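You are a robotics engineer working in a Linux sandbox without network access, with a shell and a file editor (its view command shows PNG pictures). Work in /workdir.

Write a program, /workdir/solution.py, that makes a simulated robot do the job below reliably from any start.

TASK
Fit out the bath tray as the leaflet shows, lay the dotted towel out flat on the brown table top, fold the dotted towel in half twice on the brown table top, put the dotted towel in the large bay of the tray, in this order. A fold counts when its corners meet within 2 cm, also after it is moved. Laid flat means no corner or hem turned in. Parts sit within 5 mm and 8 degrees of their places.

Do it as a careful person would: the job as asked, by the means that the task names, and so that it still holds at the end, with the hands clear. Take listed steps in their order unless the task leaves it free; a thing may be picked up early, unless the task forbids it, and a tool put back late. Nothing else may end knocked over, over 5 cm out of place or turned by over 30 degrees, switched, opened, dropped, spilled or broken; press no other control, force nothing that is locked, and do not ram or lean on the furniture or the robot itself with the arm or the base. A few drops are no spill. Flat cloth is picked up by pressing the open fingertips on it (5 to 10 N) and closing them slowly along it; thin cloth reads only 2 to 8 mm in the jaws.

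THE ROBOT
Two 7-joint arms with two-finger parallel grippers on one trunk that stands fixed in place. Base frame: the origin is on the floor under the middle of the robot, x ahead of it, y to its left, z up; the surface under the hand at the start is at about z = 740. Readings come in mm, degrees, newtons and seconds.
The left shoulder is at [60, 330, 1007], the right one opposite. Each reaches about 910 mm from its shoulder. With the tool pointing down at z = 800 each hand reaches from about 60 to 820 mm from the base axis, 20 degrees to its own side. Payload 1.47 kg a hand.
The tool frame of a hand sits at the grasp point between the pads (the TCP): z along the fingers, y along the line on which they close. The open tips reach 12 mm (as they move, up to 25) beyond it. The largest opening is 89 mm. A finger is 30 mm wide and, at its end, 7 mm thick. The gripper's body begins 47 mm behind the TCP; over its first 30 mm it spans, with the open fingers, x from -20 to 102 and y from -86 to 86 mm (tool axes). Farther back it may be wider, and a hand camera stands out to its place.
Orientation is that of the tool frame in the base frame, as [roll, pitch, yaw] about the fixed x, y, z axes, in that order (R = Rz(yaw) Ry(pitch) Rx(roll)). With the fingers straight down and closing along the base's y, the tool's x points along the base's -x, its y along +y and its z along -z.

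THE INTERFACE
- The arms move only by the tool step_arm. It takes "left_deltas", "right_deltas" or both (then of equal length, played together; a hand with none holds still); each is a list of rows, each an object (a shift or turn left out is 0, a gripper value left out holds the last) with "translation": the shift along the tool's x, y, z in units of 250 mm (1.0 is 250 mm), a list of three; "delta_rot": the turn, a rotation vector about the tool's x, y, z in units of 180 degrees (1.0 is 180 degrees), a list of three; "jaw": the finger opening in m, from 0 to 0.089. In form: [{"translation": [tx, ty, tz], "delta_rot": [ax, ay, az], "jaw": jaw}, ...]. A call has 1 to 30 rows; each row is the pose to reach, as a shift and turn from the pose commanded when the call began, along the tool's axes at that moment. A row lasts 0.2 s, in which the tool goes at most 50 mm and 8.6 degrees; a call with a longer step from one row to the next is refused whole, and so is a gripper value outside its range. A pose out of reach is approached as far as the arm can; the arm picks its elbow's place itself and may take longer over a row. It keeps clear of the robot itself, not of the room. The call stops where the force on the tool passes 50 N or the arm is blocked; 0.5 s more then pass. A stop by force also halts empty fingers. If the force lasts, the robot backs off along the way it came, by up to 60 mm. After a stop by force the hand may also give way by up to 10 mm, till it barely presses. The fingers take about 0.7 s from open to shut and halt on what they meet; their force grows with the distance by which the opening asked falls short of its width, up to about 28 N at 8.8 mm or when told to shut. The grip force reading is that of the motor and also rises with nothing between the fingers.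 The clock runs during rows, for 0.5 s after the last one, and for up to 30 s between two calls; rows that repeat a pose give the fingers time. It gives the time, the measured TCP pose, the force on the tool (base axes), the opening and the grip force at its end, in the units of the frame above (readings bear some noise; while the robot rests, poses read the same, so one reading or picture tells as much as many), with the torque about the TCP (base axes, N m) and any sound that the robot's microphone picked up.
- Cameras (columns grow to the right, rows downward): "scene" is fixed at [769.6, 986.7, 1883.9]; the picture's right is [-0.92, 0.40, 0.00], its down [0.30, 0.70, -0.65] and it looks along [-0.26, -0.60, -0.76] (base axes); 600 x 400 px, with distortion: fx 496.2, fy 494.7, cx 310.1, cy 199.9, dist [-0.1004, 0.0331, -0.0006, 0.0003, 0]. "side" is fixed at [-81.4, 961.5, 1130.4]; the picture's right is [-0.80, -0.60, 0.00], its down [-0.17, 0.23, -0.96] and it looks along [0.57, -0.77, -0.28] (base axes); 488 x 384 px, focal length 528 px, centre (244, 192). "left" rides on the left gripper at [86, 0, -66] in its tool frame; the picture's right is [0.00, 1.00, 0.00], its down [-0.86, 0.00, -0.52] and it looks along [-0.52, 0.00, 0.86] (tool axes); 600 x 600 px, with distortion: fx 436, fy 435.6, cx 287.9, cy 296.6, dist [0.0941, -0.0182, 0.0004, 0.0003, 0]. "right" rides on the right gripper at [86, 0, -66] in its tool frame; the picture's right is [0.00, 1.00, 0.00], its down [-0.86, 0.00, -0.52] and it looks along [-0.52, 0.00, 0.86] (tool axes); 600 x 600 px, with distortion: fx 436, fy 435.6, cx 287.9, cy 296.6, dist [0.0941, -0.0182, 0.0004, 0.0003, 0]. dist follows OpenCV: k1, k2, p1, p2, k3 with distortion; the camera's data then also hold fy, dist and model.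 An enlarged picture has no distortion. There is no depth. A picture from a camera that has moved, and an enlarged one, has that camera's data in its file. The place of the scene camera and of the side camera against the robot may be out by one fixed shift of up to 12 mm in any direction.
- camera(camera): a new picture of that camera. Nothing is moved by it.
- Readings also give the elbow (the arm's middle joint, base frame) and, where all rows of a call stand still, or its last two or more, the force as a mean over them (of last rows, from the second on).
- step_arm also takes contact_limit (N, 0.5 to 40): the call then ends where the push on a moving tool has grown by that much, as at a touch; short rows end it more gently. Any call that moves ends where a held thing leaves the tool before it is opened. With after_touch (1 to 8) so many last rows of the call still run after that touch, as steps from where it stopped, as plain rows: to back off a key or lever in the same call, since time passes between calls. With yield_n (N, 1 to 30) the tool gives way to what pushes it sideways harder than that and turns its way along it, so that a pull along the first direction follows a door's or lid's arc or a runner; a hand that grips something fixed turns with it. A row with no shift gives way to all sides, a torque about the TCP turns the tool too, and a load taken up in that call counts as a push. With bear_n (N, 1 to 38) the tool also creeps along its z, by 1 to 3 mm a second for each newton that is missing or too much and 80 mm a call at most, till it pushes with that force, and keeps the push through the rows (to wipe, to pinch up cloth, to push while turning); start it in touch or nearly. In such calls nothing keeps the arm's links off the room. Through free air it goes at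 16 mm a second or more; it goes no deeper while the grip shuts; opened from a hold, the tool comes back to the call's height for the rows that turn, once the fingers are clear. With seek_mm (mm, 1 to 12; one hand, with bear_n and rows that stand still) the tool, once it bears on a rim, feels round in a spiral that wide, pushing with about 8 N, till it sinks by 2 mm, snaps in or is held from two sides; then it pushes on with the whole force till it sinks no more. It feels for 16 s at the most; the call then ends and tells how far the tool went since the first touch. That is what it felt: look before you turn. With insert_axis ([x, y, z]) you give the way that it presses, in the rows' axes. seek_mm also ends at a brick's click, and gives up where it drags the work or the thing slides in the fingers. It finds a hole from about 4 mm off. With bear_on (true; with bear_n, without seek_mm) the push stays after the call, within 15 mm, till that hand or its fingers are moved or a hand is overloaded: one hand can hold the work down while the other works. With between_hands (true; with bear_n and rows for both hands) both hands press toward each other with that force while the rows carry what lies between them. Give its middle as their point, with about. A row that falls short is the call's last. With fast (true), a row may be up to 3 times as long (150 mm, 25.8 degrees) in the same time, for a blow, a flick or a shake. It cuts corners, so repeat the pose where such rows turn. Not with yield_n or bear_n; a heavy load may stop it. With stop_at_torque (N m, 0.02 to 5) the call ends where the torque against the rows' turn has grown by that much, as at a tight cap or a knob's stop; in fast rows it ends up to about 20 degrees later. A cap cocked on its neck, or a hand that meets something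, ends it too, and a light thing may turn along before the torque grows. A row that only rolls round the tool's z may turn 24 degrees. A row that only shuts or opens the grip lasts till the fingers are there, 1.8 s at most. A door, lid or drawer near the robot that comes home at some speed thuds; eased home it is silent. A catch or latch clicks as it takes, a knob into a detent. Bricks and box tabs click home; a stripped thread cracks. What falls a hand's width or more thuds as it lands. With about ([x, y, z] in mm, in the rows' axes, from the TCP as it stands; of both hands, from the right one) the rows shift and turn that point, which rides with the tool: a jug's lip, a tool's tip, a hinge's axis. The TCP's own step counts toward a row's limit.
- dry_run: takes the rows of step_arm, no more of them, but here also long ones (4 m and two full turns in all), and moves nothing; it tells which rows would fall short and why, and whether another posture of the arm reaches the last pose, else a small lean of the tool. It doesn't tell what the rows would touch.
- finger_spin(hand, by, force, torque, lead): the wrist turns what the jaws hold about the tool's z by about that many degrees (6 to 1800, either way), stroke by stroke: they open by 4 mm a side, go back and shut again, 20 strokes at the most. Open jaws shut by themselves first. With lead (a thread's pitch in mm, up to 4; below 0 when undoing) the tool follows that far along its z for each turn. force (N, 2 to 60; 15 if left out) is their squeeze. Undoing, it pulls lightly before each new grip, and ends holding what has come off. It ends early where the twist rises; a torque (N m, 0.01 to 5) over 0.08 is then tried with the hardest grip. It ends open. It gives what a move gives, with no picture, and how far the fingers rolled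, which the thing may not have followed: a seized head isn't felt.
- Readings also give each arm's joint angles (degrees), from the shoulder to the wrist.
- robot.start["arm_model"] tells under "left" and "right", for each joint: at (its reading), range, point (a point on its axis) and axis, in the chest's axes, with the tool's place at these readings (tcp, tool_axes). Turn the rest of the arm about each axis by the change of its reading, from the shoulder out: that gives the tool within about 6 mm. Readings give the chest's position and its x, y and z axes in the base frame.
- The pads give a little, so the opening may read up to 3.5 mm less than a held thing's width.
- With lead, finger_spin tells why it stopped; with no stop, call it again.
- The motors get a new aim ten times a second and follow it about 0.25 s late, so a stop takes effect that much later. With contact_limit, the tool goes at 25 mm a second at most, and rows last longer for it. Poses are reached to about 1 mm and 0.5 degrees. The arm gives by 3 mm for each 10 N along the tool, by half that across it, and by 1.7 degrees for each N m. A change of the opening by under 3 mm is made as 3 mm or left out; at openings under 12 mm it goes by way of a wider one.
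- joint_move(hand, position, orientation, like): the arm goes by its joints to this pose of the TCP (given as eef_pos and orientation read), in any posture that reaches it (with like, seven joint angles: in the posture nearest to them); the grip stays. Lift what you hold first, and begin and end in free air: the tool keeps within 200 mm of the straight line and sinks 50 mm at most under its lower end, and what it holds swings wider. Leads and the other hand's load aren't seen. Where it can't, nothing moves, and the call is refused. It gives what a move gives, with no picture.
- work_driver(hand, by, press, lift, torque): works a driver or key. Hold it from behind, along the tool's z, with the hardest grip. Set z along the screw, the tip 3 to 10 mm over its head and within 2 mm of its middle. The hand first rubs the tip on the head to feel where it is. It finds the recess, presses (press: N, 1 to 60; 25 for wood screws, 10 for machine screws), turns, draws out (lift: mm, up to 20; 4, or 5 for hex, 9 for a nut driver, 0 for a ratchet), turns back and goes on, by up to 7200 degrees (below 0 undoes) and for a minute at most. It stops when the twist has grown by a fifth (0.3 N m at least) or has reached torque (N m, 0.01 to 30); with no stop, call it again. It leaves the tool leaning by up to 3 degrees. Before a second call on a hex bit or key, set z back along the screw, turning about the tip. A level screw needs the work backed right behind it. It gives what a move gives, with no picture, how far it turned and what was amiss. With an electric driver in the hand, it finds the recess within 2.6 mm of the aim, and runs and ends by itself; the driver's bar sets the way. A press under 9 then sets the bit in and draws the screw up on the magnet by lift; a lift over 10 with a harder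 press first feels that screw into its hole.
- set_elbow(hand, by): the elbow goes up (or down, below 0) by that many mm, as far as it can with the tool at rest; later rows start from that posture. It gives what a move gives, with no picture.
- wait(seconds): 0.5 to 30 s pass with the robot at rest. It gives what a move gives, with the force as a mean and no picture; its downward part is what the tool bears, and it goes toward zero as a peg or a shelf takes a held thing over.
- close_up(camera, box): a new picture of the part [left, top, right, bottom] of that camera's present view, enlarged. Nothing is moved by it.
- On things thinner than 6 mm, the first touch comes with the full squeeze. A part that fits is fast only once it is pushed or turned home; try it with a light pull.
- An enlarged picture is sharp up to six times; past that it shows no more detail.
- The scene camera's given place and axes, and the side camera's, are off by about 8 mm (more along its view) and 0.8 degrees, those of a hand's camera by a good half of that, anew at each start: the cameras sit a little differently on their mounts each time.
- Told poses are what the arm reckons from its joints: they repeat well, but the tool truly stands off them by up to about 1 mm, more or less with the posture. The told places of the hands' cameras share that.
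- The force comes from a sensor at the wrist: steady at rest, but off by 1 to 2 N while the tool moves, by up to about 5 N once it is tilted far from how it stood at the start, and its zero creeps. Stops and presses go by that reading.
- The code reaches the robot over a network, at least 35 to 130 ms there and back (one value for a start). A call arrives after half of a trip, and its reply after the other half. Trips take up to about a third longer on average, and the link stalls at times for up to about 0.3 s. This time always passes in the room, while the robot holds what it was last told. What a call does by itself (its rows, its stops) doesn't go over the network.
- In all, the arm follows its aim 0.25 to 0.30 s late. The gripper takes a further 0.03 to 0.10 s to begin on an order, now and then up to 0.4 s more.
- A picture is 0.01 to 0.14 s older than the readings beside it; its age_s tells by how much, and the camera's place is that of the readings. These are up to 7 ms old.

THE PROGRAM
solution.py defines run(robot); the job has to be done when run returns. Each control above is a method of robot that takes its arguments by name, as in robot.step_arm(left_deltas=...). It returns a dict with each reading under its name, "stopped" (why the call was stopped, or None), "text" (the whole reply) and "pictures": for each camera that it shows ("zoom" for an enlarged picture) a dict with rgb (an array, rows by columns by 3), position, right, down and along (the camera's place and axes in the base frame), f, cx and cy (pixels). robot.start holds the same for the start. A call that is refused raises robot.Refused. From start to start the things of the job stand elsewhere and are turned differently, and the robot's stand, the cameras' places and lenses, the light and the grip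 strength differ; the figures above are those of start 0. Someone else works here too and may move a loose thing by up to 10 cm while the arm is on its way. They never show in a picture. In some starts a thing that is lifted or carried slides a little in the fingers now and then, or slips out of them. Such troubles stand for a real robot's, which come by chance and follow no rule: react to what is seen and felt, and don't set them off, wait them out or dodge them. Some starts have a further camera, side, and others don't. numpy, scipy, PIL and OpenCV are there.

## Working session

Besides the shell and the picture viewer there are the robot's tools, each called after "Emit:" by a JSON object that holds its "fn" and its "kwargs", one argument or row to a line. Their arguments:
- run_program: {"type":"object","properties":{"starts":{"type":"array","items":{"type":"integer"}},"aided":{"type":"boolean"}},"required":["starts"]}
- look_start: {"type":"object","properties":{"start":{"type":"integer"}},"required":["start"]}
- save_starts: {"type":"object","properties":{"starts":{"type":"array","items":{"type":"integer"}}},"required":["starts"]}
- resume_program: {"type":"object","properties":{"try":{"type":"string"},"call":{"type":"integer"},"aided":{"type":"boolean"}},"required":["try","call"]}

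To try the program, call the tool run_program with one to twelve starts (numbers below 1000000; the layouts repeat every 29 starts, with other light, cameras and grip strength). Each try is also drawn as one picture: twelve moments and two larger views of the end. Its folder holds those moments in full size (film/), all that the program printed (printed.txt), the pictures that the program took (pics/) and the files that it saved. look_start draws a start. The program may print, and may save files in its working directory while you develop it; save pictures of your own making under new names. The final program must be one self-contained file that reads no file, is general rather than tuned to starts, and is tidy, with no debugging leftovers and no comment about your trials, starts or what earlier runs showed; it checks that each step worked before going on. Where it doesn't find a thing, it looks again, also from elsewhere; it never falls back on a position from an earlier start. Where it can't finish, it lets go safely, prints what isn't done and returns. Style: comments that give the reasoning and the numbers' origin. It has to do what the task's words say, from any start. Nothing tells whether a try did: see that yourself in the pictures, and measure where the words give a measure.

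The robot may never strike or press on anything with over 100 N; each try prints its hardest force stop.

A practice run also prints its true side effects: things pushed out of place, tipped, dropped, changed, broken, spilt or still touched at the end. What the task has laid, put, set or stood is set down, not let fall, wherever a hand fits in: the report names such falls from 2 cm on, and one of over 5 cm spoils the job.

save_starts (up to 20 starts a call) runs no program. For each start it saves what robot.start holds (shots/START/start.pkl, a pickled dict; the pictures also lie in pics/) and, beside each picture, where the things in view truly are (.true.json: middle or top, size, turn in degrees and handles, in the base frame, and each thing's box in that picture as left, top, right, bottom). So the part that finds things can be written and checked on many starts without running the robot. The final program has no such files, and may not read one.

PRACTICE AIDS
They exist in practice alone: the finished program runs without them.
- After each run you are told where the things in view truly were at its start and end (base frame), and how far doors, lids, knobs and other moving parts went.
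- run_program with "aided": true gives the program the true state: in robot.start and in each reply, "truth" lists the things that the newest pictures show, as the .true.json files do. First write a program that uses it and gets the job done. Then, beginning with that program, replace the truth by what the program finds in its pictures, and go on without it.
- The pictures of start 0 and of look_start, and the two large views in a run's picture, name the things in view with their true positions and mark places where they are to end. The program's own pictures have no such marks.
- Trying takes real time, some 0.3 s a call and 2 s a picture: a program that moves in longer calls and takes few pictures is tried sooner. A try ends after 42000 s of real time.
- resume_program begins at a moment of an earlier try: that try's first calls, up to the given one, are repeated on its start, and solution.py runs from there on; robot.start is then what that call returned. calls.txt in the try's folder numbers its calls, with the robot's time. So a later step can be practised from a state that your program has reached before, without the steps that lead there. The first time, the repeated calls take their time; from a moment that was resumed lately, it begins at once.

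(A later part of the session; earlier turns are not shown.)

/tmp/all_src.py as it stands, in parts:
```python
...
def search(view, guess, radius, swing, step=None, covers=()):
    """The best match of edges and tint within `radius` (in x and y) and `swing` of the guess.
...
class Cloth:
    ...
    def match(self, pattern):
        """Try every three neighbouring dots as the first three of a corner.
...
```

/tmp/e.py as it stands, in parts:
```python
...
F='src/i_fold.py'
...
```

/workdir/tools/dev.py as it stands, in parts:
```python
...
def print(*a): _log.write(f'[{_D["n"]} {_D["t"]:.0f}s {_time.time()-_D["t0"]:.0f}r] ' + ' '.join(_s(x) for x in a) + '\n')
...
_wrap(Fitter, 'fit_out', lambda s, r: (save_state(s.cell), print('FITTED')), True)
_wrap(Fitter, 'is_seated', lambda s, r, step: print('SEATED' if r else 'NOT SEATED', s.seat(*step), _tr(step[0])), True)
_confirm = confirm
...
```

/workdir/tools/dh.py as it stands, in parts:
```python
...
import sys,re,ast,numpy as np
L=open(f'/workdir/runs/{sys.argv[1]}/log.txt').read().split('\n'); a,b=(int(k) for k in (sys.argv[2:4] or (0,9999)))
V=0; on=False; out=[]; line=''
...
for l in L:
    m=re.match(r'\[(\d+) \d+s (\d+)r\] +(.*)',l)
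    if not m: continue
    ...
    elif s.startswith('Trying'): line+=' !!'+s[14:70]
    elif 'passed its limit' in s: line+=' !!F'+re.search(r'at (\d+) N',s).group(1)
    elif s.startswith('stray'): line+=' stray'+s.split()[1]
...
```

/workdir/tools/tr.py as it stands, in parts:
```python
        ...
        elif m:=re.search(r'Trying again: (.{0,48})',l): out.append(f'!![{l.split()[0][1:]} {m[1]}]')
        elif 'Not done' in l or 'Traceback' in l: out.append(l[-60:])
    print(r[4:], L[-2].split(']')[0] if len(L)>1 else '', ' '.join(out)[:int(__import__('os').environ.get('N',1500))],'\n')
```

```bash
cd /workdir && cat src/e_cell.py
```

```text
# ---------------------------------------------------------------------------------------------
# What stands where, and how to move and look among it
# ---------------------------------------------------------------------------------------------

PARTS = (SOAP, DISH, GREEN, ORANGE, PLAIN, STAND)   # easiest first: each one found is masked out
SHOULDERS = grid([135], [*range(-330, -200, 30), *range(210, 331, 30)], range(950, 1071, 30))
PLATE = grid(range(30, 151, 10), range(-330, 331, 10), [TABLE])  # on which the arms stand

# Camera places and forward leans from which the hands see the table, well above the leaflet.
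LOOKOUTS = {'left': [((520, 330, 1220), 20), ((420, 480, 1180), 20), ((740, 420, 1200), 26),
                     ((700, 160, 1200), 26)],
            'right': [((520, -330, 1220), 20), ((720, -200, 1200), 32)]}
MORE_LOOKOUTS = {'left': [((560, 560, 1150), 20), ((430, 120, 1150), 20), ((760, 300, 1120), 42)],
                 'right': [((500, -60, 1150), 20), ((620, -440, 1150), 26)]}


def camera_pose(hand, eye, heading, lean):
    """The pose that puts the hand's camera at `eye`."""
    pose = np.array([*eye, heading, *lean], float)
    return in_range(hand, shifted(pose, -tool_axes(pose) @ LENS))


def hand_blocks(opening):
    """Blocks round the fingertips, fingers, knuckles, body, camera and wrist (tool axes)."""
    tip, half = tip_length(opening), opening / 2
    return np.array([[(-15, -half - 12, tip - 40), (15, half + 12, tip)],
                     [(-18, -half - 24, tip - 55), (18, half + 24, tip - 40)],
                     [(-18, -half - 42, -110), (18, half + 42, tip - 55)],
                     [(-25, -55, -110), (40, 55, -47)],
                     [(40, -27, -110), (108, 27, -47)],
                     [(-48, -48, -300), (60, 48, -110)]])


def hand_parts(pose, opening):
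    """Points all over each of those blocks."""
    return [pose[:3] + grid(*np.linspace(low, high, 6).T) @ tool_axes(pose).T
            for low, high in hand_blocks(opening)]


def clearance(pose, opening, points, floor=True):
    """The least gap between the hand and these points, or between its body and the table."""
    axes, blocks = tool_axes(pose), hand_blocks(opening)
    local = (points - pose[:3]) @ axes
    outside = np.maximum(blocks[:, :1] - local, local - blocks[:, 1:])
    lowest = pose[2] + (blocks[1:] * axes[2]).min(1).sum(1).min()
    return min(norm(np.maximum(outside, 0)).min(initial=500), lowest - TABLE * floor)


class Cell(Arms):
    """The robot with its picture of the table."""

    def __init__(self, robot):
        super().__init__(robot)
        self.cameras = {hand: Camera() for hand in SIDE}
        self.things = {}                    # by shape, as last seen
        self.loads = {}                     # by hand: the part it holds, in the tool's axes
        self.lost = {}                      # by shape: where a missing part last was
        self.leaflet = self.walls = np.empty((0, 3))
        self.heap = np.empty((0, 3))        # points over the crumpled towel
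        self.table_edge = None

    # Moving ------------------------------------------------------------------------------------

    def obstacles(self, *but):
        skins = [thing.skin for shape, thing in self.things.items() if shape not in but]
        return np.vstack([SHOULDERS, self.leaflet, self.walls, *skins])

    def hand_parts(self, hand):
        return hand_parts(self.pose(hand), self.opening(hand))

    def load_at(self, hand, pose):
        load, axes = self.loads[hand], tool_axes(pose)
        return Thing(load.shape, pose[:3] + axes @ load.centre, axes @ load.axes)

    def routes(self, hand, start, goal):
        """Ways from one pose to another: straight, then ever higher and farther round.

        With a load, round is better than over: what slips from low down mostly stays standing.
        """
        yield [goal]
        detours = ((0, 0), (-100, 0), (-50, 120), (-200, 0), (-50, 250), (80, 120), (100, 0))
        dislike = 5 if hand in self.loads else 0.5
        ways = sorted(itertools.product(detours, (0, 20, 45, 90, 150)),
                      key=lambda way: norm(way[0]) + dislike * way[1])
        for (ahead, aside), rise in ways:
            height = max(start[2], goal[2]) + rise
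            first, last = lifted_to(start, height), lifted_to(goal, height)
            middle = (first[:3] + last[:3]) / 2 + [ahead, SIDE[hand] * aside, 0]
            detour = [np.array([*middle, *end[3:]]) for end in (first, last)] if ahead else []
            yield [shifted((start + goal) / 2, [ahead, SIDE[hand] * aside, rise]), goal]
            yield [first, *detour, last, goal]
            if detour:
                yield [*detour, goal]

    def travel(self, hand, goal, opening=None):
        """Go through free air, by the first route that keeps the hand and its load clear."""
        self.mind_elbow(hand)
        points = np.vstack([self.obstacles(), *self.hand_parts(OTHER[hand])])
        tree, heap = cKDTree(points), cKDTree(self.heap)
        widest = max(self.opening(hand), opening or 0)

        def gap(pose):
            if not 2 < spare_reach(hand, pose) < 518 or abs(wrist_roll(hand, pose)) > 175:
                return -50.0
            # If need be, the towel may be brushed.
            gaps = [clearance(pose, widest, points), clearance(pose, widest, self.heap) + 2]
            if hand in self.loads:
                load = self.load_at(hand, pose)
                gaps += [tree.query(load.skin)[0].min(), heap.query(load.skin)[0].min() + 2,
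                         load.skin[:, 2].min() - TABLE,
                         load.centre[0] - self.table_edge]      # never over the floor
            return min(gaps)

        start = self.pose(hand)
        ends = [(end[:3], max(gap(end) - 2, 1)) for end in (start, goal)]

        def room(pose):
            """The share of the wanted gap; that is 16, but less close to a cramped end."""
            return gap(pose) / min(16, *(had + norm(pose[:3] - end) / 10 for end, had in ends))

        best = (0, None)
        for route in self.routes(hand, start, goal):
            poses = [pose for a, b in zip([start, *route], route)
                     for pose in np.linspace(a, b, int(abs(b - a).max() / 20) + 2)[1:]]
            shares = list(itertools.takewhile(lambda share: share > best[0], map(room, poses)))
            if len(shares) == len(poses):
                best = (min(shares), route)
            if best[0] >= 1:
                break
        if best[1] is None:
            raise Trouble(f'there is no clear way for the {hand} hand')
        self.move({hand: best[1]}, opening=opening)

    def park(self, hand):
        """Wait out on the arm's own side, out of the other hand's way and sight."""
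        tray = self.things[TRAY].centre[1]
        place = at_height((380, tray - 140) if hand == 'right' else
                          (min(self.table_edge + 60, 380), max(tray + 890, 540)), 1020)
        if norm(place - self.place(hand)) > 20:
            roll = np.clip(wrist_roll(hand, self.pose(hand)), -120, 120)
            heading = angle_of(place - shoulder(hand)) + SIDE[hand] * (180 + roll)
            self.travel(hand, np.array([*place, heading, 0, 0]), OPEN)
            if abs(self.readings[hand + '_joint angles'][2]) > 25:      # the upper arm is twisted
                with contextlib.suppress(Trouble):
                    self.by_joints(hand, self.pose(hand))

    # Looking -----------------------------------------------------------------------------------

    def look(self, hand):
        camera = self.cameras[hand]
        picture = self.call('camera', camera=hand)['pictures'][hand]
        view = View(picture, camera, self.place(hand), self.axes(hand), self.opening(hand))
        if camera.table_tones is None:
            # The upper half of the first view is mostly table, and what lies on it is paler.
            pixels = tones(blur(view.rgb[:300], 2)).reshape(-1, 3)
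            camera.table_tones = np.median(pixels[pixels[:, 2] < np.quantile(pixels[:, 2], 0.7)], 0)
        return view

    def look_from(self, hand, eye, lean):
        self.travel(hand, camera_pose(hand, eye, 180, (lean, 0)), OPEN)
        return self.look(hand)

    def scan(self, hand, lookouts):
        self.park(OTHER[hand])
        return [self.look_from(hand, *lookout) for lookout in lookouts[hand]]

    def look_at(self, hand, point, distance, heading, slant=31):
        """View a point from about this heading, `slant` degrees off the vertical."""
        points = np.vstack([self.obstacles(), self.heap, *self.hand_parts(OTHER[hand])])
        changes = grid(np.arange(-180, 180, 15), (0, -15, 15, -30), (0, 60, 120))
        for spin, tip, farther in sorted(changes, key=lambda change: abs(change) @ [1, 2, 0.5]):
            ahead = toward(heading + spin)
            way = toward(slant + tip)
            eye = point - (distance + farther) * np.array([*ahead * way[1], -way[0]])
            pose = camera_pose(hand, eye, heading + spin, ahead * (slant + tip - 31))
            if reachable(hand, pose) and clearance(pose, OPEN, points) > 20:
                self.travel(hand, pose, OPEN)
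                return self.look(hand)
        raise Trouble(f'the {hand} hand cannot get a view of {np.round(point)}')

    def covers(self, shape):
        """What may hide part of this shape from a camera above, or be taken for it."""
        known = self.things.get(shape)
        top = known.skin[:, 2].max() if known else TABLE
        others = [thing.skin for thing in self.things.values() if thing.shape not in (shape, TRAY)]
        others += [self.things[TRAY].world(wall) for wall in TRAY_WALLS]
        loads = [self.load_at(hand, self.pose(hand)).skin for hand in self.loads]
        pictured = [] if known else [self.leaflet]
        return [skin for skin in others if skin[:, 2].max() > top + 3] + loads + pictured

    def recheck(self, view, shape):
        """Update a thing from this view, as it may have been moved; tells if it was found.

        The tray's many parallel edges also match a little way off, so its place is kept while
        it still fits there.
        """
        known, covers = self.things[shape], self.covers(shape)
        if shape is TRAY:
            thing = confirm(view, known, 2, covers, STILL, 0.3)
            if is_sure(thing, 1.3):
                return True
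        else:
            thing = confirm(view, known, 15, covers)
        if not is_sure(thing, 1.6):
            guess, step = known, 2.5 if shape is TRAY else 1.3
            for radius in (130, 40):
                guess = search(view, guess, radius, min(known.period / 2, 45), step, covers)
            guess = confirm(view, guess, 8, covers)
            thing = best_of([thing, guess]) if is_sure(guess) else thing
        if not is_sure(thing, 0.4 if norm(thing.centre - known.centre) < 4 else 1):
            return False
        for part in list(self.things.values()):
            if shape is TRAY and part.sunk:
                self.things[part.shape] = part.riding(known, thing)
        self.things[shape] = thing
        return True

    def view_tray(self, heading=165):
        """A fresh picture of the narrow bays from end to end, which also updates the tray."""
        self.park('left')
        for distance in (290, 420):
            view = self.look_at('right', self.things[TRAY].world([10, 75, 35]), distance, heading)
            if self.recheck(view, TRAY):
                return view
        raise Trouble('the tray is no longer where it was')

    def matches(self, views, shape, rests):
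        """Likely places of a missing part anywhere on the table, the best first."""
        guesses = [Thing.on_table(shape, (self.table_edge + 330, 100), rest) for rest in rests]
        found = [seek(view, guess, np.array([330, 680]), self.covers(shape))
                 for view, guess in itertools.product(views, guesses)]
        return sorted((each for each in found if is_sure(each, 0.7)), key=lambda each: -each.score)

    def examine(self, shape, place):
        """Look for a missing part near this place; tells if it was found.

        One picture fits several ways of resting, but only the true one fits from all sides.
        """
        hand = 'left' if place[1] > 0 else 'right'
        self.park(OTHER[hand])
        views = self.circle_over(hand, at_height(place, TABLE + 20), 310)
        covers = self.covers(shape)
        in_tray = (abs(self.things[TRAY].local(place)) < TRAY.size / 2)[:2].all()
        on_towel = norm((self.heap - place)[:, :2]).min(initial=99) < 30
        lifts = (0, 6, 14, 24) if on_towel else (0, 6) if in_tray else [0]
        found = []
        for view, rest, lift in itertools.product(views[::2], shape.rests, lifts):
            thing = seek(view, Thing.on_table(shape, place, rest).moved(lift * UP), 120, covers)
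            if is_sure(thing, 0.6):
                thing.score = np.mean([confirm(each, thing, 2, covers, STILL).score
                                       for each in views])
                found.append(thing)
        if is_sure(best_of(found), 0.9):
            self.things[shape] = best_of(found)
        return shape in self.things

    def find(self, shape):
        """Look for a missing part where it last was, then all over the table."""
        def places():
            if shape in self.lost:
                yield self.lost.pop(shape)
            for lookouts in (LOOKOUTS, MORE_LOOKOUTS):
                views = self.scan('right', lookouts) + self.scan('left', lookouts)
                found = self.matches(views, shape, shape.rests)
                for _ in range(3):
                    yield from (each.centre for each in found[:1])
                    found = [each for each in found if norm(each.centre - found[0].centre) > 90]

        for place in places():
            with contextlib.suppress(Trouble):
                if self.examine(shape, place):
                    return
        raise Trouble(f'the {shape.name} was not found')

    def calibrate(self, views, shapes):
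        """Find how the camera truly sits on the hand: things stay put while the hand turns.

        Each view is first matched by itself, and at several heights: at a wrong scale, the two
        edges of a wall get mixed up.
        """
        sightings = []
        for view, shape in itertools.product(views, shapes):
            known, covers = self.things[shape], self.covers(shape)
            if Sighting(view, known, 1).share_in_sight > 0.45:
                thing = best_of(confirm(view, known.moved(rise * UP), 35, covers, FLOATING, 0.45)
                                for rise in ((-14, -7, 0, 7, 14) if shape is TRAY else [0]))
                if is_sure(thing):
                    sightings.append(Sighting(view, thing, 1.2, covers))
        for slack in (10, 2, 0.7, 0.7) if sightings else ():
            things = [self.things[shape] for shape in shapes]
            self.things.update(zip(shapes, adjust(sightings, things, RESTING, view.camera, slack)))
            if slack < 1:
                sightings = [Sighting(each.view, self.things[each.thing.shape], 1.2,
                                      self.covers(each.thing.shape)) for each in sightings]

    def circle_over(self, hand, point, distance):
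        """Views of one point from headings that lie far apart."""
        bearing = angle_of(point - shoulder(hand))
        return [self.look_at(hand, point, distance, bearing + SIDE[hand] * (180 + roll))
                for roll in (-140, -70, 10)]

    def straighten(self):
        """Go up to the first lookouts by the joints: elbows up, and the last joints mid-range."""
        self.glide({hand: lifted_to(self.pose(hand), 1100) for hand in SIDE}, opening=OPEN)
        for hand in sorted(SIDE, key=lambda hand: SIDE[hand] * self.place(hand)[1]):
            eye, lean = LOOKOUTS[hand][0]
            self.by_joints(hand, camera_pose(hand, eye, 180, (lean, 0)))

    def survey(self):
        """Find the tray, the table's edge, the leaflet and the parts, and calibrate the cameras."""
        self.straighten()
        views = {hand: [self.look_from(hand, *lookout) for lookout in LOOKOUTS[hand]]
                 for hand in ('right', 'left')}
        self.find_tray(views['right'])
        tray = self.things[TRAY]
        every = views['left'] + views['right']
        self.note_room(every)
        for shape in PARTS:
            part = best_of(self.matches(views['left'], shape, [UPRIGHT]))
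            if is_sure(part):
                self.things[shape] = part

        parts = [shape for shape in PARTS if shape in self.things]
        if parts:
            handy = min((self.things[shape].centre for shape in parts),
                        key=lambda centre: norm(centre[:2] - (480, 330)))
            self.calibrate(views['left'] + self.circle_over('left', handy, 290), parts)
        self.park('left')
        close = self.circle_over('right', tray.world([0, 80, 21]), 215)
        self.calibrate(views['right'] + close, [TRAY])
        self.note_room(every)
        for shape in PARTS:
            if shape not in self.things:
                with contextlib.suppress(Trouble):
                    self.find(shape)

    def note_room(self, views):
        """The room's walls may stand just behind the 690 deep table and close right of the tray."""
        tray = self.things[TRAY]
        self.table_edge = find_table_edge(views, tray)
        back, side, heights = self.table_edge + 700, tray.centre[1] - 370, range(740, 1400, 40)
        self.walls = np.vstack([grid([back], np.arange(side, 800, 40), heights),
                                grid(np.arange(100, back, 40), [side], heights)])
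        self.find_leaflet(views)
        self.note_heap(views)

    def find_tray(self, views):
        more = (self.look_from('right', *lookout) for lookout in MORE_LOOKOUTS['right'])
        for view in itertools.chain(views, more):
            tray = search(view, Thing.on_table(TRAY, view.eye, UPRIGHT), 240, 180, 3)
            self.things[TRAY] = confirm(view, tray, 12)
            if is_sure(confirm(view, tray, 12, freedom=FLOATING)):
                return
        raise Trouble('the tray was not found')

    def find_leaflet(self, views):
        low, high = np.array([self.table_edge, -600]), np.array([self.table_edge + 690, 600])
        more = ([self.look_from(hand, *lookout) for lookout in MORE_LOOKOUTS[hand]]
                for hand in SIDE)
        for extra in itertools.chain([[]], more):
            views += extra
            leaflet = find_leaflet(views, low, high, [self.things[TRAY].skin])
            if leaflet is not None:
                self.leaflet = leaflet
                return
        raise Trouble('the leaflet was not found')

    def note_heap(self, views):
        """Mark where the crumpled towel lies: it rises to some 70 mm in its middle."""
        votes = 0
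        for view in views:
            plan = Plan(view, (self.table_edge, -600), (1000, 600), TABLE + 15, 1.5, [self.leaflet])
            votes = votes + plan.seen * (dotted_ground(plan) - 0.45)
        count, labels, stats, _ = cv2.connectedComponentsWithStats((votes > 0).astype(np.uint8))
        if count > 1:
            towel = labels == 1 + stats[1:, cv2.CC_STAT_AREA].argmax()
            towel = cv2.morphologyEx(towel.astype(np.uint8), cv2.MORPH_CLOSE, disc(14))
            depth = cv2.distanceTransform(cv2.dilate(towel, disc(3)), cv2.DIST_L2, 3)[::7, ::7]
            heights = TABLE + np.minimum(10 + 1.5 * plan.step * depth, 70)
            self.heap = at_height(plan.xy[::7, ::7], heights)[depth > 0]
```

```bash
cd /workdir && cut -c1-260 runs/047_start274/log.txt | head -120
```

```text
[0 0s 0r] > survey
[1 1s 1r]   . step_ l3 [465.2,649.3,1099.6,360.0,0.0,0.0] F[0.2,0.5,-0.2] w88.7 g0 q[-19,9,-21,85,3,87,140] r3 [415.7,-203.2,1099.7,0.0,0.0,-0.1] F[-0.1,0.3,0.2] w88.7 g0 q[80,-30,-45,113,-21,89,-140]
[2 5s 3r]   . joint r0 [461.4,-330.0,1128.4,-180.1,19.8,-0.1] F[-0.1,-0.1,0.0] w88.7 g0 q[-12,-31,9,125,6,66,-5]
[3 8s 5r]   . joint l0 [461.7,329.9,1128.6,180.1,19.8,0.0] F[-0.2,0.5,0.3] w88.7 g0 q[-13,-31,9,125,6,66,-5]
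[4 9s 6r]   . step_ r1 [461.3,-330.0,1128.5,-180.0,20.0,0.3] F[0.0,-0.1,0.1] w88.7 g0 q[-12,-31,9,125,7,66,-6]
[5 9s 7r]   look right view0
[6 11s 8r]   . step_ r6 [682.6,-199.9,1098.1,-180.1,31.9,-0.3] F[0.0,-0.3,-0.3] w88.7 g0 q[-9,9,24,98,-16,44,23]
[7 11s 9r]   look right view1
[8 12s 10r]   . step_ l1 [461.7,329.9,1128.8,179.7,20.3,-0.2] F[0.3,0.0,0.1] w88.7 g0 q[-12,-31,9,125,7,65,-6]
[9 12s 11r]   look left view2
[10 14s 13r]   . step_ l5 [360.6,479.7,1088.2,180.1,20.1,-0.1] F[0.1,-0.1,-0.1] w88.7 g0 q[-17,-44,-11,139,2,66,-27]
[11 14s 14r]   look left view3
[12 16s 16r]   . step_ l8 [693.6,420.2,1101.3,179.9,25.6,-0.0] F[0.2,0.1,-0.3] w88.7 g0 q[-8,12,-2,88,6,54,-12]
[13 16s 17r]   look left view4
[14 19s 19r]   . step_ l6 [652.1,161.0,1102.9,180.1,26.3,0.3] F[0.0,-0.2,-0.2] w88.7 g0 q[11,8,8,94,-12,53,24]
[15 19s 20r]   look left view5
[15 19s 32r]   confirm view0 <tray [575.8,-453.9,758.7] y-0.0 t0.2 s1.46> shift [0.1,-1.8,-2.3] true[575.0,-450.0,761.0] y0.0 t0
[15 19s 61r]   matches soap [<soap [712.2,29.0,753.0] y-27.2 t0.0 s1.33>] true[709.0,31.0,753.0] y-28.0 t0
[15 19s 100r]   matches soap dish [<soap dish [474.3,256.8,765.0] y-87.3 t0.0 s1.14>,<soap dish [472.6,258.0,765.0] y-87.1 t0.0 s1.09>,<soap dish [472.3,258.6,765.0] y-87.1 t0.0 s1.03>,<soap dish [474.6,257.5,765.0] y-87.0 t0.0 s0.68>] true[469.0,259.0,765.0] 
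[15 19s 101r]   matches green bottle [<green bottle [569.0,196.9,785.0] y0.0 t0.0 s1.02>,<green bottle [570.3,196.0,785.0] y0.0 t0.0 s0.84>] true[566.0,198.0,785.0] y175.0 t0
[15 19s 104r]   matches orange bottle [<orange bottle [635.8,147.9,785.0] y0.0 t0.0 s1.14>,<orange bottle [635.1,148.7,785.0] y0.0 t0.0 s1.08>,<orange bottle [636.3,146.8,785.0] y0.0 t0.0 s0.54>] true[632.0,150.0,785.0] y107.0 t0
[15 19s 112r]   matches white bottle [<white bottle [509.4,343.3,785.0] y0.0 t0.0 s1.21>,<white bottle [510.5,344.1,785.0] y0.0 t0.0 s1.14>,<white bottle [508.3,344.4,785.0] y0.0 t0.0 s1.10>] true[505.0,346.0,785.0] y191.0 t0
[15 19s 133r]   matches bottle stand [<bottle stand [666.3,350.1,765.0] y-70.3 t0.0 s0.61>,<bottle stand [665.3,350.5,765.0] y-70.2 t0.0 s0.60>,<bottle stand [666.3,351.2,765.0] y-70.1 t0.0 s0.59>] true[662.0,353.0,765.0] y-70.0 t0
[16 46s 150r]   . step_ l22 [461.5,300.6,966.9,41.7,-0.3,0.2] F[0.6,0.0,0.1] w88.7 g0 q[8,-12,-4,130,-1,63,-133]
[17 46s 152r]   look left view6
[18 49s 154r]   . step_ l10 [532.9,284.0,968.6,111.8,0.2,-0.0] F[0.1,0.2,-0.1] w88.7 g0 q[6,1,0,116,0,63,-63]
[19 49s 155r]   look left view7
[20 52s 157r]   . step_ l11 [571.0,356.3,967.8,191.8,-0.1,-0.1] F[0.5,-0.3,-0.2] w88.7 g0 q[3,8,-6,107,1,65,8]
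[21 52s 158r]   look left view8
[21 52s 159r]   confirm view2 <soap dish [472.8,258.8,767.4] y-87.2 t1.1 s1.08> shift [-1.5,2.0,2.4] true[469.0,259.0,765.0] y-87.0 t0
[21 52s 159r]   confirm view2 <green bottle [570.5,191.8,769.7] y0.0 t0.0 s1.05> shift [1.5,-5.1,-15.3] true[566.0,198.0,785.0] y175.0 t0
[21 52s 159r]   confirm view2 <orange bottle [638.4,143.6,774.0] y0.0 t0.0 s1.10> shift [2.6,-4.2,-11.0] true[632.0,150.0,785.0] y107.0 t0
[21 52s 160r]   confirm view2 <white bottle [508.3,344.6,771.9] y0.0 t0.0 s1.15> shift [-1.1,1.3,-13.1] true[505.0,346.0,785.0] y191.0 t0
[21 52s 160r]   confirm view2 <bottle stand [666.1,350.7,760.3] y-70.2 t1.1 s0.63> shift [-0.2,0.5,-4.7] true[662.0,353.0,765.0] y-70.0 t0
[21 52s 161r]   confirm view3 <soap dish [473.8,255.1,757.5] y-87.8 t0.7 s1.20> shift [-0.5,-1.7,-7.5] true[469.0,259.0,765.0] y-87.0 t0
[21 52s 161r]   confirm view3 <white bottle [510.5,341.5,777.2] y0.0 t0.0 s1.27> shift [1.1,-1.8,-7.8] true[505.0,346.0,785.0] y191.0 t0
[21 52s 161r]   confirm view4 <soap dish [471.0,256.0,760.1] y-87.2 t0.9 s1.21> shift [-3.3,-0.8,-4.9] true[469.0,259.0,765.0] y-87.0 t0
[21 52s 162r]   confirm view4 <orange bottle [637.8,150.5,791.7] y0.0 t0.0 s0.87> shift [2.1,2.7,6.7] true[632.0,150.0,785.0] y107.0 t0
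[21 52s 162r]   confirm view4 <white bottle [507.8,343.2,780.5] y0.0 t0.0 s1.14> shift [-1.6,-0.0,-4.5] true[505.0,346.0,785.0] y191.0 t0
[21 52s 162r]   confirm view4 <bottle stand [666.1,350.9,761.6] y-70.3 t1.2 s0.61> shift [-0.3,0.8,-3.4] true[662.0,353.0,765.0] y-70.0 t0
[21 52s 163r]   confirm view5 <soap [712.3,27.4,747.6] y-27.0 t2.1 s1.37> shift [0.1,-1.5,-5.4] true[709.0,31.0,753.0] y-28.0 t0
[21 52s 163r]   confirm view5 <soap dish [476.7,255.7,769.5] y-86.9 t0.4 s1.10> shift [2.4,-1.1,4.5] true[469.0,259.0,765.0] y-87.0 t0
[21 52s 164r]   confirm view5 <green bottle [569.3,196.1,781.9] y0.0 t0.0 s0.85> shift [0.2,-0.8,-3.1] true[566.0,198.0,785.0] y175.0 t0
[21 52s 164r]   confirm view5 <orange bottle [634.8,147.7,777.5] y0.0 t0.0 s1.15> shift [-1.0,-0.2,-7.5] true[632.0,150.0,785.0] y107.0 t0
[21 52s 164r]   confirm view5 <bottle stand [665.7,351.9,760.9] y-70.3 t0.7 s0.61> shift [-0.6,1.8,-4.1] true[662.0,353.0,765.0] y-70.0 t0
[21 52s 165r]   confirm view6 <soap dish [464.5,259.7,764.5] y-87.6 t3.8 s1.23> shift [-9.7,2.9,-0.5] true[469.0,259.0,765.0] y-87.0 t0
[21 52s 165r]   confirm view6 <green bottle [562.3,198.3,779.0] y0.0 t0.0 s1.01> shift [-6.8,1.4,-6.0] true[566.0,198.0,785.0] y175.0 t0
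[21 52s 166r]   confirm view6 <white bottle [502.0,347.7,778.7] y0.0 t0.0 s1.09> shift [-7.3,4.5,-6.3] true[505.0,346.0,785.0] y191.0 t0
[21 52s 167r]   confirm view6 <bottle stand [661.8,355.4,757.8] y-69.7 t0.9 s0.56> shift [-4.5,5.2,-7.2] true[662.0,353.0,765.0] y-70.0 t0
[21 52s 168r]   confirm view7 <soap dish [468.9,254.7,764.7] y-87.6 t1.7 s1.21> shift [-5.3,-2.1,-0.3] true[469.0,259.0,765.0] y-87.0 t0
[21 52s 168r]   confirm view7 <white bottle [504.5,340.9,782.3] y0.0 t0.0 s1.05> shift [-4.9,-2.4,-2.7] true[505.0,346.0,785.0] y191.0 t0
[21 52s 169r]   confirm view7 <bottle stand [661.3,349.1,760.6] y-70.4 t0.7 s0.67> shift [-5.0,-1.0,-4.4] true[662.0,353.0,765.0] y-70.0 t0
[21 52s 170r]   confirm view8 <soap dish [473.5,257.7,762.9] y-87.2 t0.7 s0.99> shift [-0.7,0.9,-2.1] true[469.0,259.0,765.0] y-87.0 t0
[21 52s 171r]   confirm view8 <green bottle [569.9,197.4,782.1] y0.0 t0.0 s0.91> shift [0.9,0.5,-2.9] true[566.0,198.0,785.0] y175.0 t0
[21 52s 172r]   confirm view8 <white bottle [509.3,344.0,781.1] y0.0 t0.0 s1.18> shift [-0.1,0.8,-3.9] true[505.0,346.0,785.0] y191.0 t0
[21 52s 173r]   confirm view8 <bottle stand [666.3,351.2,760.4] y-70.2 t0.9 s0.72> shift [0.0,1.0,-4.6] true[662.0,353.0,765.0] y-70.0 t0
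[22 62s 201r]   . step_ l7 [380.5,540.3,1019.0,222.0,0.0,-0.0] F[0.4,0.2,0.1] w88.7 g0 q[-12,-19,-19,127,-6,72,14]
[23 67s 204r]   . step_ r22 [558.7,-356.1,899.6,-44.6,0.1,0.0] F[0.2,-0.1,0.4] w88.7 g0 q[-27,11,26,117,-6,54,-134]
[24 67s 206r]   look right view9
[25 70s 208r]   . step_ r10 [587.0,-350.7,901.1,-115.2,0.0,0.1] F[0.1,-0.1,0.5] w88.7 g0 q[-18,15,17,110,-5,56,-63]
[26 70s 209r]   look right view10
[27 72s 211r]   . step_ r11 [600.1,-379.3,899.6,-194.6,-0.1,0.1] F[0.1,-0.3,0.2] w88.7 g0 q[-13,18,9,106,-3,57,12]
[28 72s 212r]   look right view11
[28 72s 215r]   confirm view0 <tray [574.9,-452.6,753.2] y-0.3 t3.0 s1.36> shift [-1.1,0.9,6.2] true[575.0,-450.0,761.0] y0.0 t0
[28 72s 218r]   confirm view0 <tray [575.8,-453.9,758.7] y-0.0 t0.2 s1.46> shift [-0.3,-0.4,4.7] true[575.0,-450.0,761.0] y0.0 t0
[28 72s 221r]   confirm view0 <tray [575.8,-453.9,758.7] y-0.0 t0.2 s1.46> shift [-0.3,-0.4,-2.3] true[575.0,-450.0,761.0] y0.0 t0
[28 72s 224r]   confirm view0 <tray [576.0,-454.2,760.2] y0.0 t0.9 s1.42> shift [-0.1,-0.7,-7.8] true[575.0,-450.0,761.0] y0.0 t0
[28 72s 227r]   confirm view0 <tray [576.8,-454.8,765.5] y0.3 t3.3 s1.42> shift [0.8,-1.3,-9.5] true[575.0,-450.0,761.0] y0.0 t0
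[28 72s 234r]   confirm view9 <tray [586.9,-446.5,745.8] y0.1 t0.5 s0.91> shift [10.9,7.0,-1.2] true[575.0,-450.0,761.0] y0.0 t0
[28 72s 240r]   confirm view9 <tray [576.2,-448.1,756.6] y0.1 t0.5 s1.20> shift [0.1,5.4,2.6] true[575.0,-450.0,761.0] y0.0 t0
[28 72s 246r]   confirm view9 <tray [569.4,-445.9,762.2] y0.1 t0.3 s1.07> shift [-6.6,7.7,1.2] true[575.0,-450.0,761.0] y0.0 t0
[28 72s 252r]   confirm view9 <tray [562.9,-436.2,766.3] y-0.3 t1.0 s0.86> shift [-13.1,17.4,-1.7] true[575.0,-450.0,761.0] y0.0 t0
[28 72s 258r]   confirm view9 <tray [553.0,-445.2,778.0] y-0.0 t0.5 s0.89> shift [-23.0,8.3,3.0] true[575.0,-450.0,761.0] y0.0 t0
[28 72s 264r]   confirm view10 <tray [567.4,-453.2,748.2] y0.3 t0.8 s0.73> shift [-8.7,0.3,1.2] true[575.0,-450.0,761.0] y0.0 t0
[28 72s 269r]   confirm view10 <tray [576.4,-451.2,756.8] y0.1 t0.2 s1.10> shift [0.4,2.3,2.8] true[575.0,-450.0,761.0] y0.0 t0
[28 72s 275r]   confirm view10 <tray [581.6,-442.0,762.7] y0.1 t0.4 s0.94> shift [5.5,11.5,1.7] true[575.0,-450.0,761.0] y0.0 t0
[28 72s 280r]   confirm view10 <tray [586.7,-439.6,768.2] y0.1 t0.3 s0.89> shift [10.7,13.9,0.2] true[575.0,-450.0,761.0] y0.0 t0
[28 72s 286r]   confirm view10 <tray [596.8,-439.1,779.2] y0.1 t0.4 s0.85> shift [20.8,14.4,4.2] true[575.0,-450.0,761.0] y0.0 t0
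[28 72s 290r]   confirm view11 <tray [559.4,-455.5,746.8] y0.1 t0.3 s0.80> shift [-16.7,-2.0,-0.2] true[575.0,-450.0,761.0] y0.0 t0
[28 72s 293r]   confirm view11 <tray [570.8,-451.8,756.0] y0.1 t0.3 s1.11> shift [-5.2,1.7,2.0] true[575.0,-450.0,761.0] y0.0 t0
[28 72s 295r]   confirm view11 <tray [573.5,-452.3,757.7] y0.2 t0.5 s1.17> shift [-2.5,1.2,-3.3] true[575.0,-450.0,761.0] y0.0 t0
[28 72s 298r]   confirm view11 <tray [587.5,-457.8,768.9] y0.1 t0.5 s0.99> shift [11.4,-4.3,0.9] true[575.0,-450.0,761.0] y0.0 t0
[28 72s 302r]   confirm view11 <tray [599.1,-461.8,778.1] y-0.1 t0.7 s0.92> shift [23.0,-8.3,3.1] true[575.0,-450.0,761.0] y0.0 t0
[28 72s 307r] surveyed {left:[-3.7,5.7,-1.6,0.2,0.1,0.0],right:[-1.8,0.7,-3.5,-0.3,-0.2,-0.3]} edge 393.9 leaflet [[841.8,-325.7],[864.0,97.7]] 
      <tray [574.1,-449.9,761.0] y0.3 t0.0 s-1.00> true[575.0,-450.0,761.0] y0.0 t0 
      <soap [708.3,30.7,753.0] y-27.3 t0.0 s-1.00> true[709.0,31.0,753.0] y-28.0 t0 
      <soap dish [469.0,259.8,765.0] y-87.0 t0.0 s-1.00> true[469.0,259.0,765.0] y-87.0 t0 
      <green bottle [565.5,198.6,785.0] y0.0 t0.0 s-1.00> true[566.0,198.0,785.0] y175.0 t0 
      <orange bottle [632.3,149.8,785.0] y0.0 t0.0 s-1.00> true[632.0,150.0,785.0] y107.0 t0 
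      <white bottle [505.3,346.3,785.0] y0.0 t0.0 s-1.00> true[505.0,346.0,785.0] y191.0 t0 
      <bottle stand [662.2,353.4,765.0] y-70.1 t0.0 s-1.00> true[662.0,353.0,765.0] y-70.0 t0
[28 72s 313r] > pick left <bottle stand [662.2,353.4,765.0] y-70.1 t0.0 s-1.00> [662.2,353.4,781.3,109.9,0.0,-0.0]
[29 96s 327r]   . step_ r8 [381.5,-589.6,1019.8,-228.2,0.1,0.1] F[0.3,-0.1,0.1] w88.7 g0 q[-30,-13,-8,121,-2,71,11]
[30 100s 330r]   . step_ l15 [663.0,352.9,876.3,109.7,0.0,-0.1] F[-0.1,0.0,0.1] w88.7 g0 q[1,30,-4,90,2,59,-74]
[31 100s 331r]   look left view12
[31 100s 332r]   recheck True <bottle stand [662.3,353.6,765.0] y-70.3 t0.0 s0.63> true[662.0,353.0,765.0] y-70.0 t0
[32 102s 333r]   . step_ l1 [662.3,352.6,875.9,109.8,0.1,-0.2] F[0.0,0.1,0.2] w81.9 g0 q[1,30,-4,91,2,59,-74]
[33 103s 334r]   . step_ l2 [662.4,353.7,822.8,109.8,0.2,0.3] F[-0.2,0.3,0.1] w81.9 g0 q[0,34,-3,94,2,52,-74]
[34 105s 339r]   . step_ l9 [662.5,353.5,780.9,109.8,-0.0,-0.2] F[-0.1,0.2,0.2] w81.9 g0 q[0,38,-3,94,2,47,-74]
[35 105s 340r]   look left view13
[35 105s 340r]   recheck True <bottle stand [662.5,354.1,765.0] y-70.1 t0.0 s0.72> true[662.0,353.0,765.0] y-70.0 t0
[36 107s 342r]   . step_ l1 [662.5,353.6,781.0,109.4,-0.0,-0.2] F[0.0,0.1,0.2] w51.7 g20 q[0,38,-2,94,2,47,-74]
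[37 108s 344r]   . step_ l1 [662.2,353.3,802.8,109.4,-0.0,-0.2] F[0.2,0.0,-0.4] w51.7 g19 q[0,36,-2,94,2,50,-74]
[37 108s 344r]   . load off [0.2,0.3,-0.2] tilt 0
[37 108s 344r] > set_down left <bottle stand [483.9,120.0,765.0] y0.0 t0.0 s-1.00>
[38 111s 348r]   . step_ l16 [648.5,335.1,893.1,115.1,-0.2,-0.2] F[-0.1,0.1,-0.2] w0.0 g13 q[2,27,-3,94,2,60,-66]
[38 111s 348r]   . load off [-10.9,-15.1,112.0] tilt 0
[38 111s 348r]   . stopped: stopped in row 4 (left hand): the held thing left the tool; the commanded pose is now the 
[38 111s 348r] Trying again: the move was stopped: stopped in row 4 (left hand): the held thing left the tool; the commanded pose is now the measured one.
[38 111s 348r] > recover
[39 112s 349r]   . step_ l1 [648.5,335.2,893.2,115.0,-0.2,-0.2] F[0.0,0.1,0.1] w0.0 g14 q[2,27,-3,94,2,60,-67]
[39 112s 349r]   . load off [-10.9,-15.1,112.1] tilt 0
[40 115s 351r]   . step_ l9 [379.4,539.8,1019.7,147.7,0.1,0.2] F[-0.3,0.3,0.1] w88.7 g0 q[-13,-20,-17,127,-6,72,-60]
[41 118s 353r]   . step_ r8 [643.5,-393.4,980.5,-195.2,-0.1,0.0] F[0.4,-0.1,0.1] w88.7 g0 q[-12,23,7,85,-3,72,11]
[42 118s 354r]   look right view14
[42 118s 355r]   confirm view14 <tray [574.2,-449.8,761.0] y0.2 t0.0 s1.29> shift [0.1,0.1,0.0] true[575.0,-450.0,761.0] y0.0 t0
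[42 118s 355r]   recheck True <tray [574.1,-449.9,761.0] y0.3 t0.0 s-1.00> true[575.0,-450.0,761.0] y0.0 t0
[42 118s 355r] > examine bottle stand [648.5,335.2,893.2]
[43 121s 357r]   . step_ r8 [382.3,-588.9,1018.5,-227.7,0.2,0.1] F[0.5,-0.1,0.2] w88.7 g0 q[-29,-13,-9,122,-2,71,11]
[44 125s 360r]   . step_ l14 [593.7,287.5,960.2,40.6,-0.2,-0.1] F[-0.2,0.0,0.2] w88.7 g0 q[8,13,-4,102,1,65,-136]
```

```bash
cd /workdir && cat > tools/dp.py <<'EOF'
#!/usr/bin/env python3
"""dp.py RUN [from to]: compact digest of the parts phase"""
import sys,re
L=open(f'/workdir/runs/{sys.argv[1]}/log.txt').read().split('\n'); a,b=(int(k) for k in (sys.argv[2:4] or (0,9999)))
out=''
for l in L:
    m=re.match(r'\[(\d+) \d+s (\d+)r\] +(.*)',l)
    if not m: continue
    n,s=int(m.group(1)),m.group(3)
    if s.startswith('ROOM'): break
    if not a<=n<=b: continue
    s=re.sub(r'\.\d','',s)
    if s.startswith('> pick'): out+=f'\n[{n}] '+re.sub(r' s-?[\d.]+>','>',s[2:])[:110]
    elif re.match(r'> (set_down|insert|examine|put_aside|find)',s): out+=' |'+re.sub(r' t\d+ s-?[\d.]+>','>',s[2:])[:60]
    elif s.startswith('Trying'): out+=f' !![{n}]'+s[14:90]
    elif 'passed its limit' in s: out+=f' !!F[{n}]'+re.search(r'at (\d+) N',s).group(1)
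    elif s.startswith(('seated','is_seated','examine','found','Not done')): out+=' '+s[:130]
print(out)
EOF
python3 tools/dp.py 047_start274 | cut -c1-700
```

```text
[28] pick left <bottle stand [662,353,765] y-70 t0> [662,353,781,109,0,-0] |set_down left <bottle stand [483,120,765] y0> !![38]the move was stopped: stopped in row 4 (left hand): the held thing left the  |examine bottle stand [648,335,893] examined bottle stand <bottle stand [656,351,765] y-70 t0 s03> true[657,351,765] y-71 t0
[49] pick left <bottle stand [656,351,765] y-70 t0> [656,351,781,109,0,-0] |set_down left <bottle stand [483,120,765] y0>
[61] pick right <bottle stand [483,120,765] y0 t0> [483,120,789,-180,0,0] |insert <bottle stand [620,-341,771] y0> tray
[79] pick left <green bottle [565,198,785] y0 t0> [565,198,806,165,0,0] |set_down left <green bottle [513,120,785] y0>
[92] pick right <green bottle [513,120,785] y0 t0> [513,120,806,-135,0,0] |insert <green bottle [572,-341,791] y-44> bottle stand
[109] pick left <white bottle [505,346,785] y0 t0> [505,346,806,210,0,0] |set_down left <white bottle [513,120,785] y0>
[122] pick right <white bottle [513,120,785] y0 t0> [513,120,806,-135,0,0] |insert <white bottle [620,-341,791] y-44> bottle stand
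[139] pick left <orange bottle [632,149,785] y0 t0> [632,149,806,165,0,0] |set_down left <orange bottle [513,120,785] y0>
[152] pick right <orange bottle [513,120,785] y0 t0> [513,120,806,-135,0,0] |insert <orange bottle [669,-341,791] y-44> bottle stand !![167]the orange bottle does not go in. |set_down right <orange bottle [483,-210,785] y-44> !!F[169]136 !![169]the move was stopped: stopped in row 12 (right hand): the force on the tool  |set_down right <orange bottle [483,-210,785] y-44> !![171]the right hand fell short. |set_down right <orange bottle [483,-210,785] y-44> !!F[173]56 !![173]the move was stopped: stopped in row 1 (right hand): the force on the tool p |set_down right <orange bottle [483,-210,785] y-43> !![175]the right hand fell short. |set_down right <orange bottle [483,-210,785] y-43> !!F[177
[185] pick left <soap dish [469,259,765] y-87 t0> [469,259,781,93,-0,0] !![185]there is no clear way for the right hand. |set_down right <orange bottle [483,-210,785] y-44> !![187]the right hand fell short. |set_down right <orange bottle [483,-210,785] y-44> !!F[189]57 !![189]the move was stopped: stopped in row 1 (right hand): the force on the tool p |set_down right <orange bottle [483,-210,785] y-44> !![191]the right hand fell short. |set_down right <orange bottle [483,-210,785] y-44> !!F[193]55 !![193]the move was stopped: stopped in row 1 (right hand): the force on the tool p |set_down right <orange bottle [483,-210,785] y-44> !![195]the right hand fell short. |set_down right <orange bot
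```

```bash
cd /workdir && python3 tools/dp.py 047_start293 | cut -c1-600; python3 tools/dp.py 047_start272 | cut -c1-500
```

```text
[28] pick left <bottle stand [369,368,765] y-90 t0> [369,392,781,89,0,-0] |set_down left <bottle stand [449,90,765] y0>
[41] pick right <bottle stand [449,90,765] y0 t0> [449,90,789,-180,0,0] |insert <bottle stand [574,-245,771] y-2> tray
[62] pick left <green bottle [438,327,785] y0 t0> [438,327,806,165,0,0] |set_down left <green bottle [449,90,785] y0>
[75] pick right <green bottle [449,90,785] y0 t0> [449,90,806,-135,0,0] |insert <green bottle [525,-243,791] y-32> bottle stand !![90]the green bottle does not go in. |set_down right <green bottle [449,90,785] y-29>
[97] pick right <green bottle [449,90,785] y-29 t0> [449,90,806,-134,0,-0] |insert <green bottle [525,-243,791] y-62> bottle stand !![111]the green bottle does not go in. |set_down right <green bottle [449,90,785] y-61>
[118] pick right <green bottle [449,90,785] y-61 t0> [449,90,806,-136,0,0] |insert <green bottle [525,-243,791] y-92> bottle stand !![132]the green bottle does not go in. |set_down right <green bottle [449,90,785] y-91>
[139] pick right <green bottle [449,90,785] y-91 t0> [449,90,806,-136,-0,0] |insert <green bottle [525,-243,791] y-122> bottle stand !![153]the green bottle does not go in. |set_down right <green bottle [449,90,785] y-120>
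[160] pick right <green bottle [449,90,785] y-120 t0> [449,90,806,-135,0,0] |insert <green bottle [525,-243,791] y-152> bottle stand !![174]the green bottle does not go in. |set_down right <green bottle [449,90,785] y-149>
[181] pick right <green bottle [449,90,785] y-149 t0> [449,90,806,-134,0,-0] |insert <green bottle [525,-243,791] y177> bottle stand !![195]the green bottle does not go in. |set_down right <green bottle [449,90,785] y178>
[202] pick right <green bottle [449,90,785] y178 t0> [449,90,806,-136,-0,0] |insert <green bottle [525,-243,791] y147> bottle stand !![216]the green bottle does not go in. |set_down right <green bottle [449,90,785] y148>
[223] pick right <green bottle [449,90,785] y148 t0> [449,90,806,-136,-0,-0] |insert <green bottle [525,-243,791] y117> bottle stand !![237]the green bottle does not go in. |set_down right <green bottle [449,90,785] y119>
[244] pick right <green bottle [449,90,785] y119 t0> [449,90,806,-135,-0,-0] |insert <green bottle [525,-243,791] y87> bottle stand !![258]the green bottle does not go in. |set_down right <green bottle [449,90,785] y87>
[263] pick left <white bottle [596,371,785] y0 t0> [596,371,806,165,0,0] |set_down left <white bottle [599,45,785] y0>
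[276] pick right <white bottle [599,45,785] y0 t0> [599,45,806,-150,0,0] |insert <white bottle [574,-245,791] y-17> bottle stand !![292]the white bottle does not go in. |set_down right <white bottle [599,45,785] y-18>
[299] pick right <white bottle [599,45,785] y-18 t0> [599,45,806,-138,-0,-0] |insert <white bottle [574,-245,791] y-47> bottle stand !![313]the white bottle does not go in. |set_down right <white bottle [599,45,785] y-47>
[320] pick right <white bottle [599,45,785] y-47 t0> [599,45,806,-137,-0,-0] |insert <white bottle [574,-245,791] y-77> bottle stand |examine white bottle [574,-245,791] examined white bottle None true[590,-246,791] y113 t0 |examine white bottle [388,710,756] examined white bottle <white bottle [506,727,756] y174 t90 s08> true[590,-246,791] y113 t0
[368] pick left <white bottle [506,727,756] y174 t90> [483,727,771,180,45,0] !![374]the white bottle has moved between the fingers.
[379] pick left <white bottle [515,720,756] y1 t90> [492,720,771,180,45,-0] !![382]the white bottle has moved.
[385] pick left <white bottle [619,718,756] y0 t90> [596,718,771,180,45,0] !![388]the white bottle has moved.
[391] pick left <white bottle [638,718,756] y-7 t90> [615,719,771,180,45,-0] !![394]the white bottle has moved.
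[397] pick left <white bottle [729,719,756] y-6 t90> [706,719,771,180,45,0] !![404]the white bottle has moved between the fingers.
[409] pick left <white bottle [742,720,756] y2 t90> [719,720,771,180,45,-0] !![412]the white bottle has moved.
[412] pick left <orange bottle [575,271,785] y0 t0> [575,271,806,165,0,0] |set_down left <orange bottle [599,45,785] y0>
[424] pick right <orange bottle [599,45,785] y0 t0> [599,45,806,-150,0,0] |insert <orange bottle [622,-247,791] y-17> bottle stand !![436]the bottle stand is no longer where it was. |set_down right <orange bottle [599,45,785] y-17>
[443] pick right <orange bottle [599,45,785] y-17 t0> [599,45,806,-152,0,-0] |insert <orange bottle [622,-247,791] y-32> bottle stand !![453]the bottle stand is no longer where it was. |set_down right <orange bottle [599,45,785] y-32>
[460] pick right <orange bottle [599,45,785] y-32 t0> [599,45,806,-152,-0,0] |insert <orange bottle [622,-247,791] y-47> bottle stand !![470]the bottle stand is no longer where it was. |set_down right <orange bottle [599,45,785] y-47>
[477] pick right <orange bottle [599,45,785] y-47 t0> [599,45,806,-152,0,-0] |insert <orange bottle [622,-247,791] y-62> bottle stand !![487]the bottle stand is no longer where it was. |set_down right <orange bottle [599,45,785] y-62>
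[494] pick right <orange bottle [599,45,785] y-62 t0> [599,45,806,-152,0,-0] |insert <orange bottle [622,-247,791] y-77> bottle stand !![504]the bottle stand is no longer where it was. |set_down right <orange bottle [599,45,785] y-77>
[511] pick right <orange bottle [599,45,785] y-77 t0> [599,45,806,-152,-0,0] |insert <orange bottle [622,-247,791] y-92> bottle stand !![521]the bottle stand is no longer where it was. |set_down right <orange bottle [599,45,785] y-92>
[528] pick right <orange bottle [599,45,785] y-92 t0> [599,45,806,-152,0,-0] |insert <orange bottle [622,-247,791] y-107> bottle stand !![538]the bottle stand is no longer where it was. |set_down right <orange bottle [599,45,785] y-107>
[545] pick right <orange bottle [599,45,785] y-107 t0> [599,45,806,-152,0,0] |insert <orange bottle [622,-247,791] y-122> bottle stand !![555]the bottle stand is no longer where it was. |set_down right <orange bottle [599,45,785] y-122>
[562] pick right <orange bottle [599,45,785] y-122 t0> [599,45,806,-152,-0,-0] |insert <orange bottle [622,-247,791] y-137> bottle stand !![572]the bottle stand is no longer where it was. |set_down right <orange bottle [599,45,785] y-137>
[577] pick left <soap dish [577,185,765] y20 t0> [577,185,781,200,0,-0] |set_down left <soap dish [449,210,765] y0>
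[590] pick right <soap dish [449,210,765] y0 t0> [449,210,789,-180,0,0] !![596]the fingers met something on their way to the soap dish. |examine soap dish [444,207,765] examined soap dish <soap dish [487,172,765] y0 t0 s19> true[488,171,765] y181 t0
[607] pick right <soap dish [487,172,765] y0 t0> [487,172,789,-179,0,0] |insert <soap dish [448,-239,771] y-2> tray
[625] pick left <soap [668,406,753] y25 t0> [668,406,769,205,0,0] |set_down left <soap [449,210,753] y0>
[638] pick right <soap [449,210,753] y0 t0> [449,210,769,-180,0,0] |insert <soap [448,-239,801] y-2> soap dish Not done: the green bottle is not in its place. Not done: the white bottle is not in its place. Not done: the orange bottle is not in its place.
 |examine soap [580,482,753] examined soap None true[579,482,753] y153 t0
[60] pick left <bottle stand [627,204,765] y40 t0> [627,204,781,220,0,0] |set_down left <bottle stand [499,165,765] y0>
[72] pick right <bottle stand [499,165,765] y0 t0> [499,165,789,-180,0,0] |insert <bottle stand [621,-241,771] y0> tray
[89] pick left <green bottle [485,423,785] y0 t0> [485,423,806,165,0,0] |set_down left <green bottle [499,165,785] y0>
[102] pick right <green bottle [499,165,785] y0 t0> [499,165,806,-135,0,0] |insert <green bottle [573,-241,791] y-29> bottle stand
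[119] pick left <white bottle [764,149,785] y0 t0> [760,150,806,165,11,-3] |set_down left <white bottle [499,165,785] y0>
[132] pick right <white bottle [499,165,785] y0 t0> [499,165,806,-135,0,0] |insert <white bottle [621,-241,791] y-29> bottle stand
[149] pick left <orange bottle [783,295,785] y0 t0> [779,296,806,165,11,-3] |set_down left <orange bottle [499,165,785] y0>
[162] pick right <orange bottle [499,165,785] y0 t0> [499,165,806,-135,0,0] |insert <orange bottle [669,-241,791] y-29> bottle stand
[179] pick left <soap dish [682,416,765] y87 t0> [682,416,781,267,-0,0] |set_down left <soap dish [499,165,765] y0>
[193] pick right <soap dish [499,165,765] y0 t0> [499,165,789,-180,0,0] |insert <soap dish [496,-241,771] y0> tray !![238]the soap was not found. !![268]the soap was not found. !![296]the soap was not found. |examine soap [579,482,753] examined soap None true[579,482,753] y153 t0 !![330]the soap was not found. !![358]the soap was not found. !![387]the soap was not found. |examine soap [579,482,753] examined soap None true[579,482,753] y153 t0 !![424]the soap was not found. |examine soap [579,482
```

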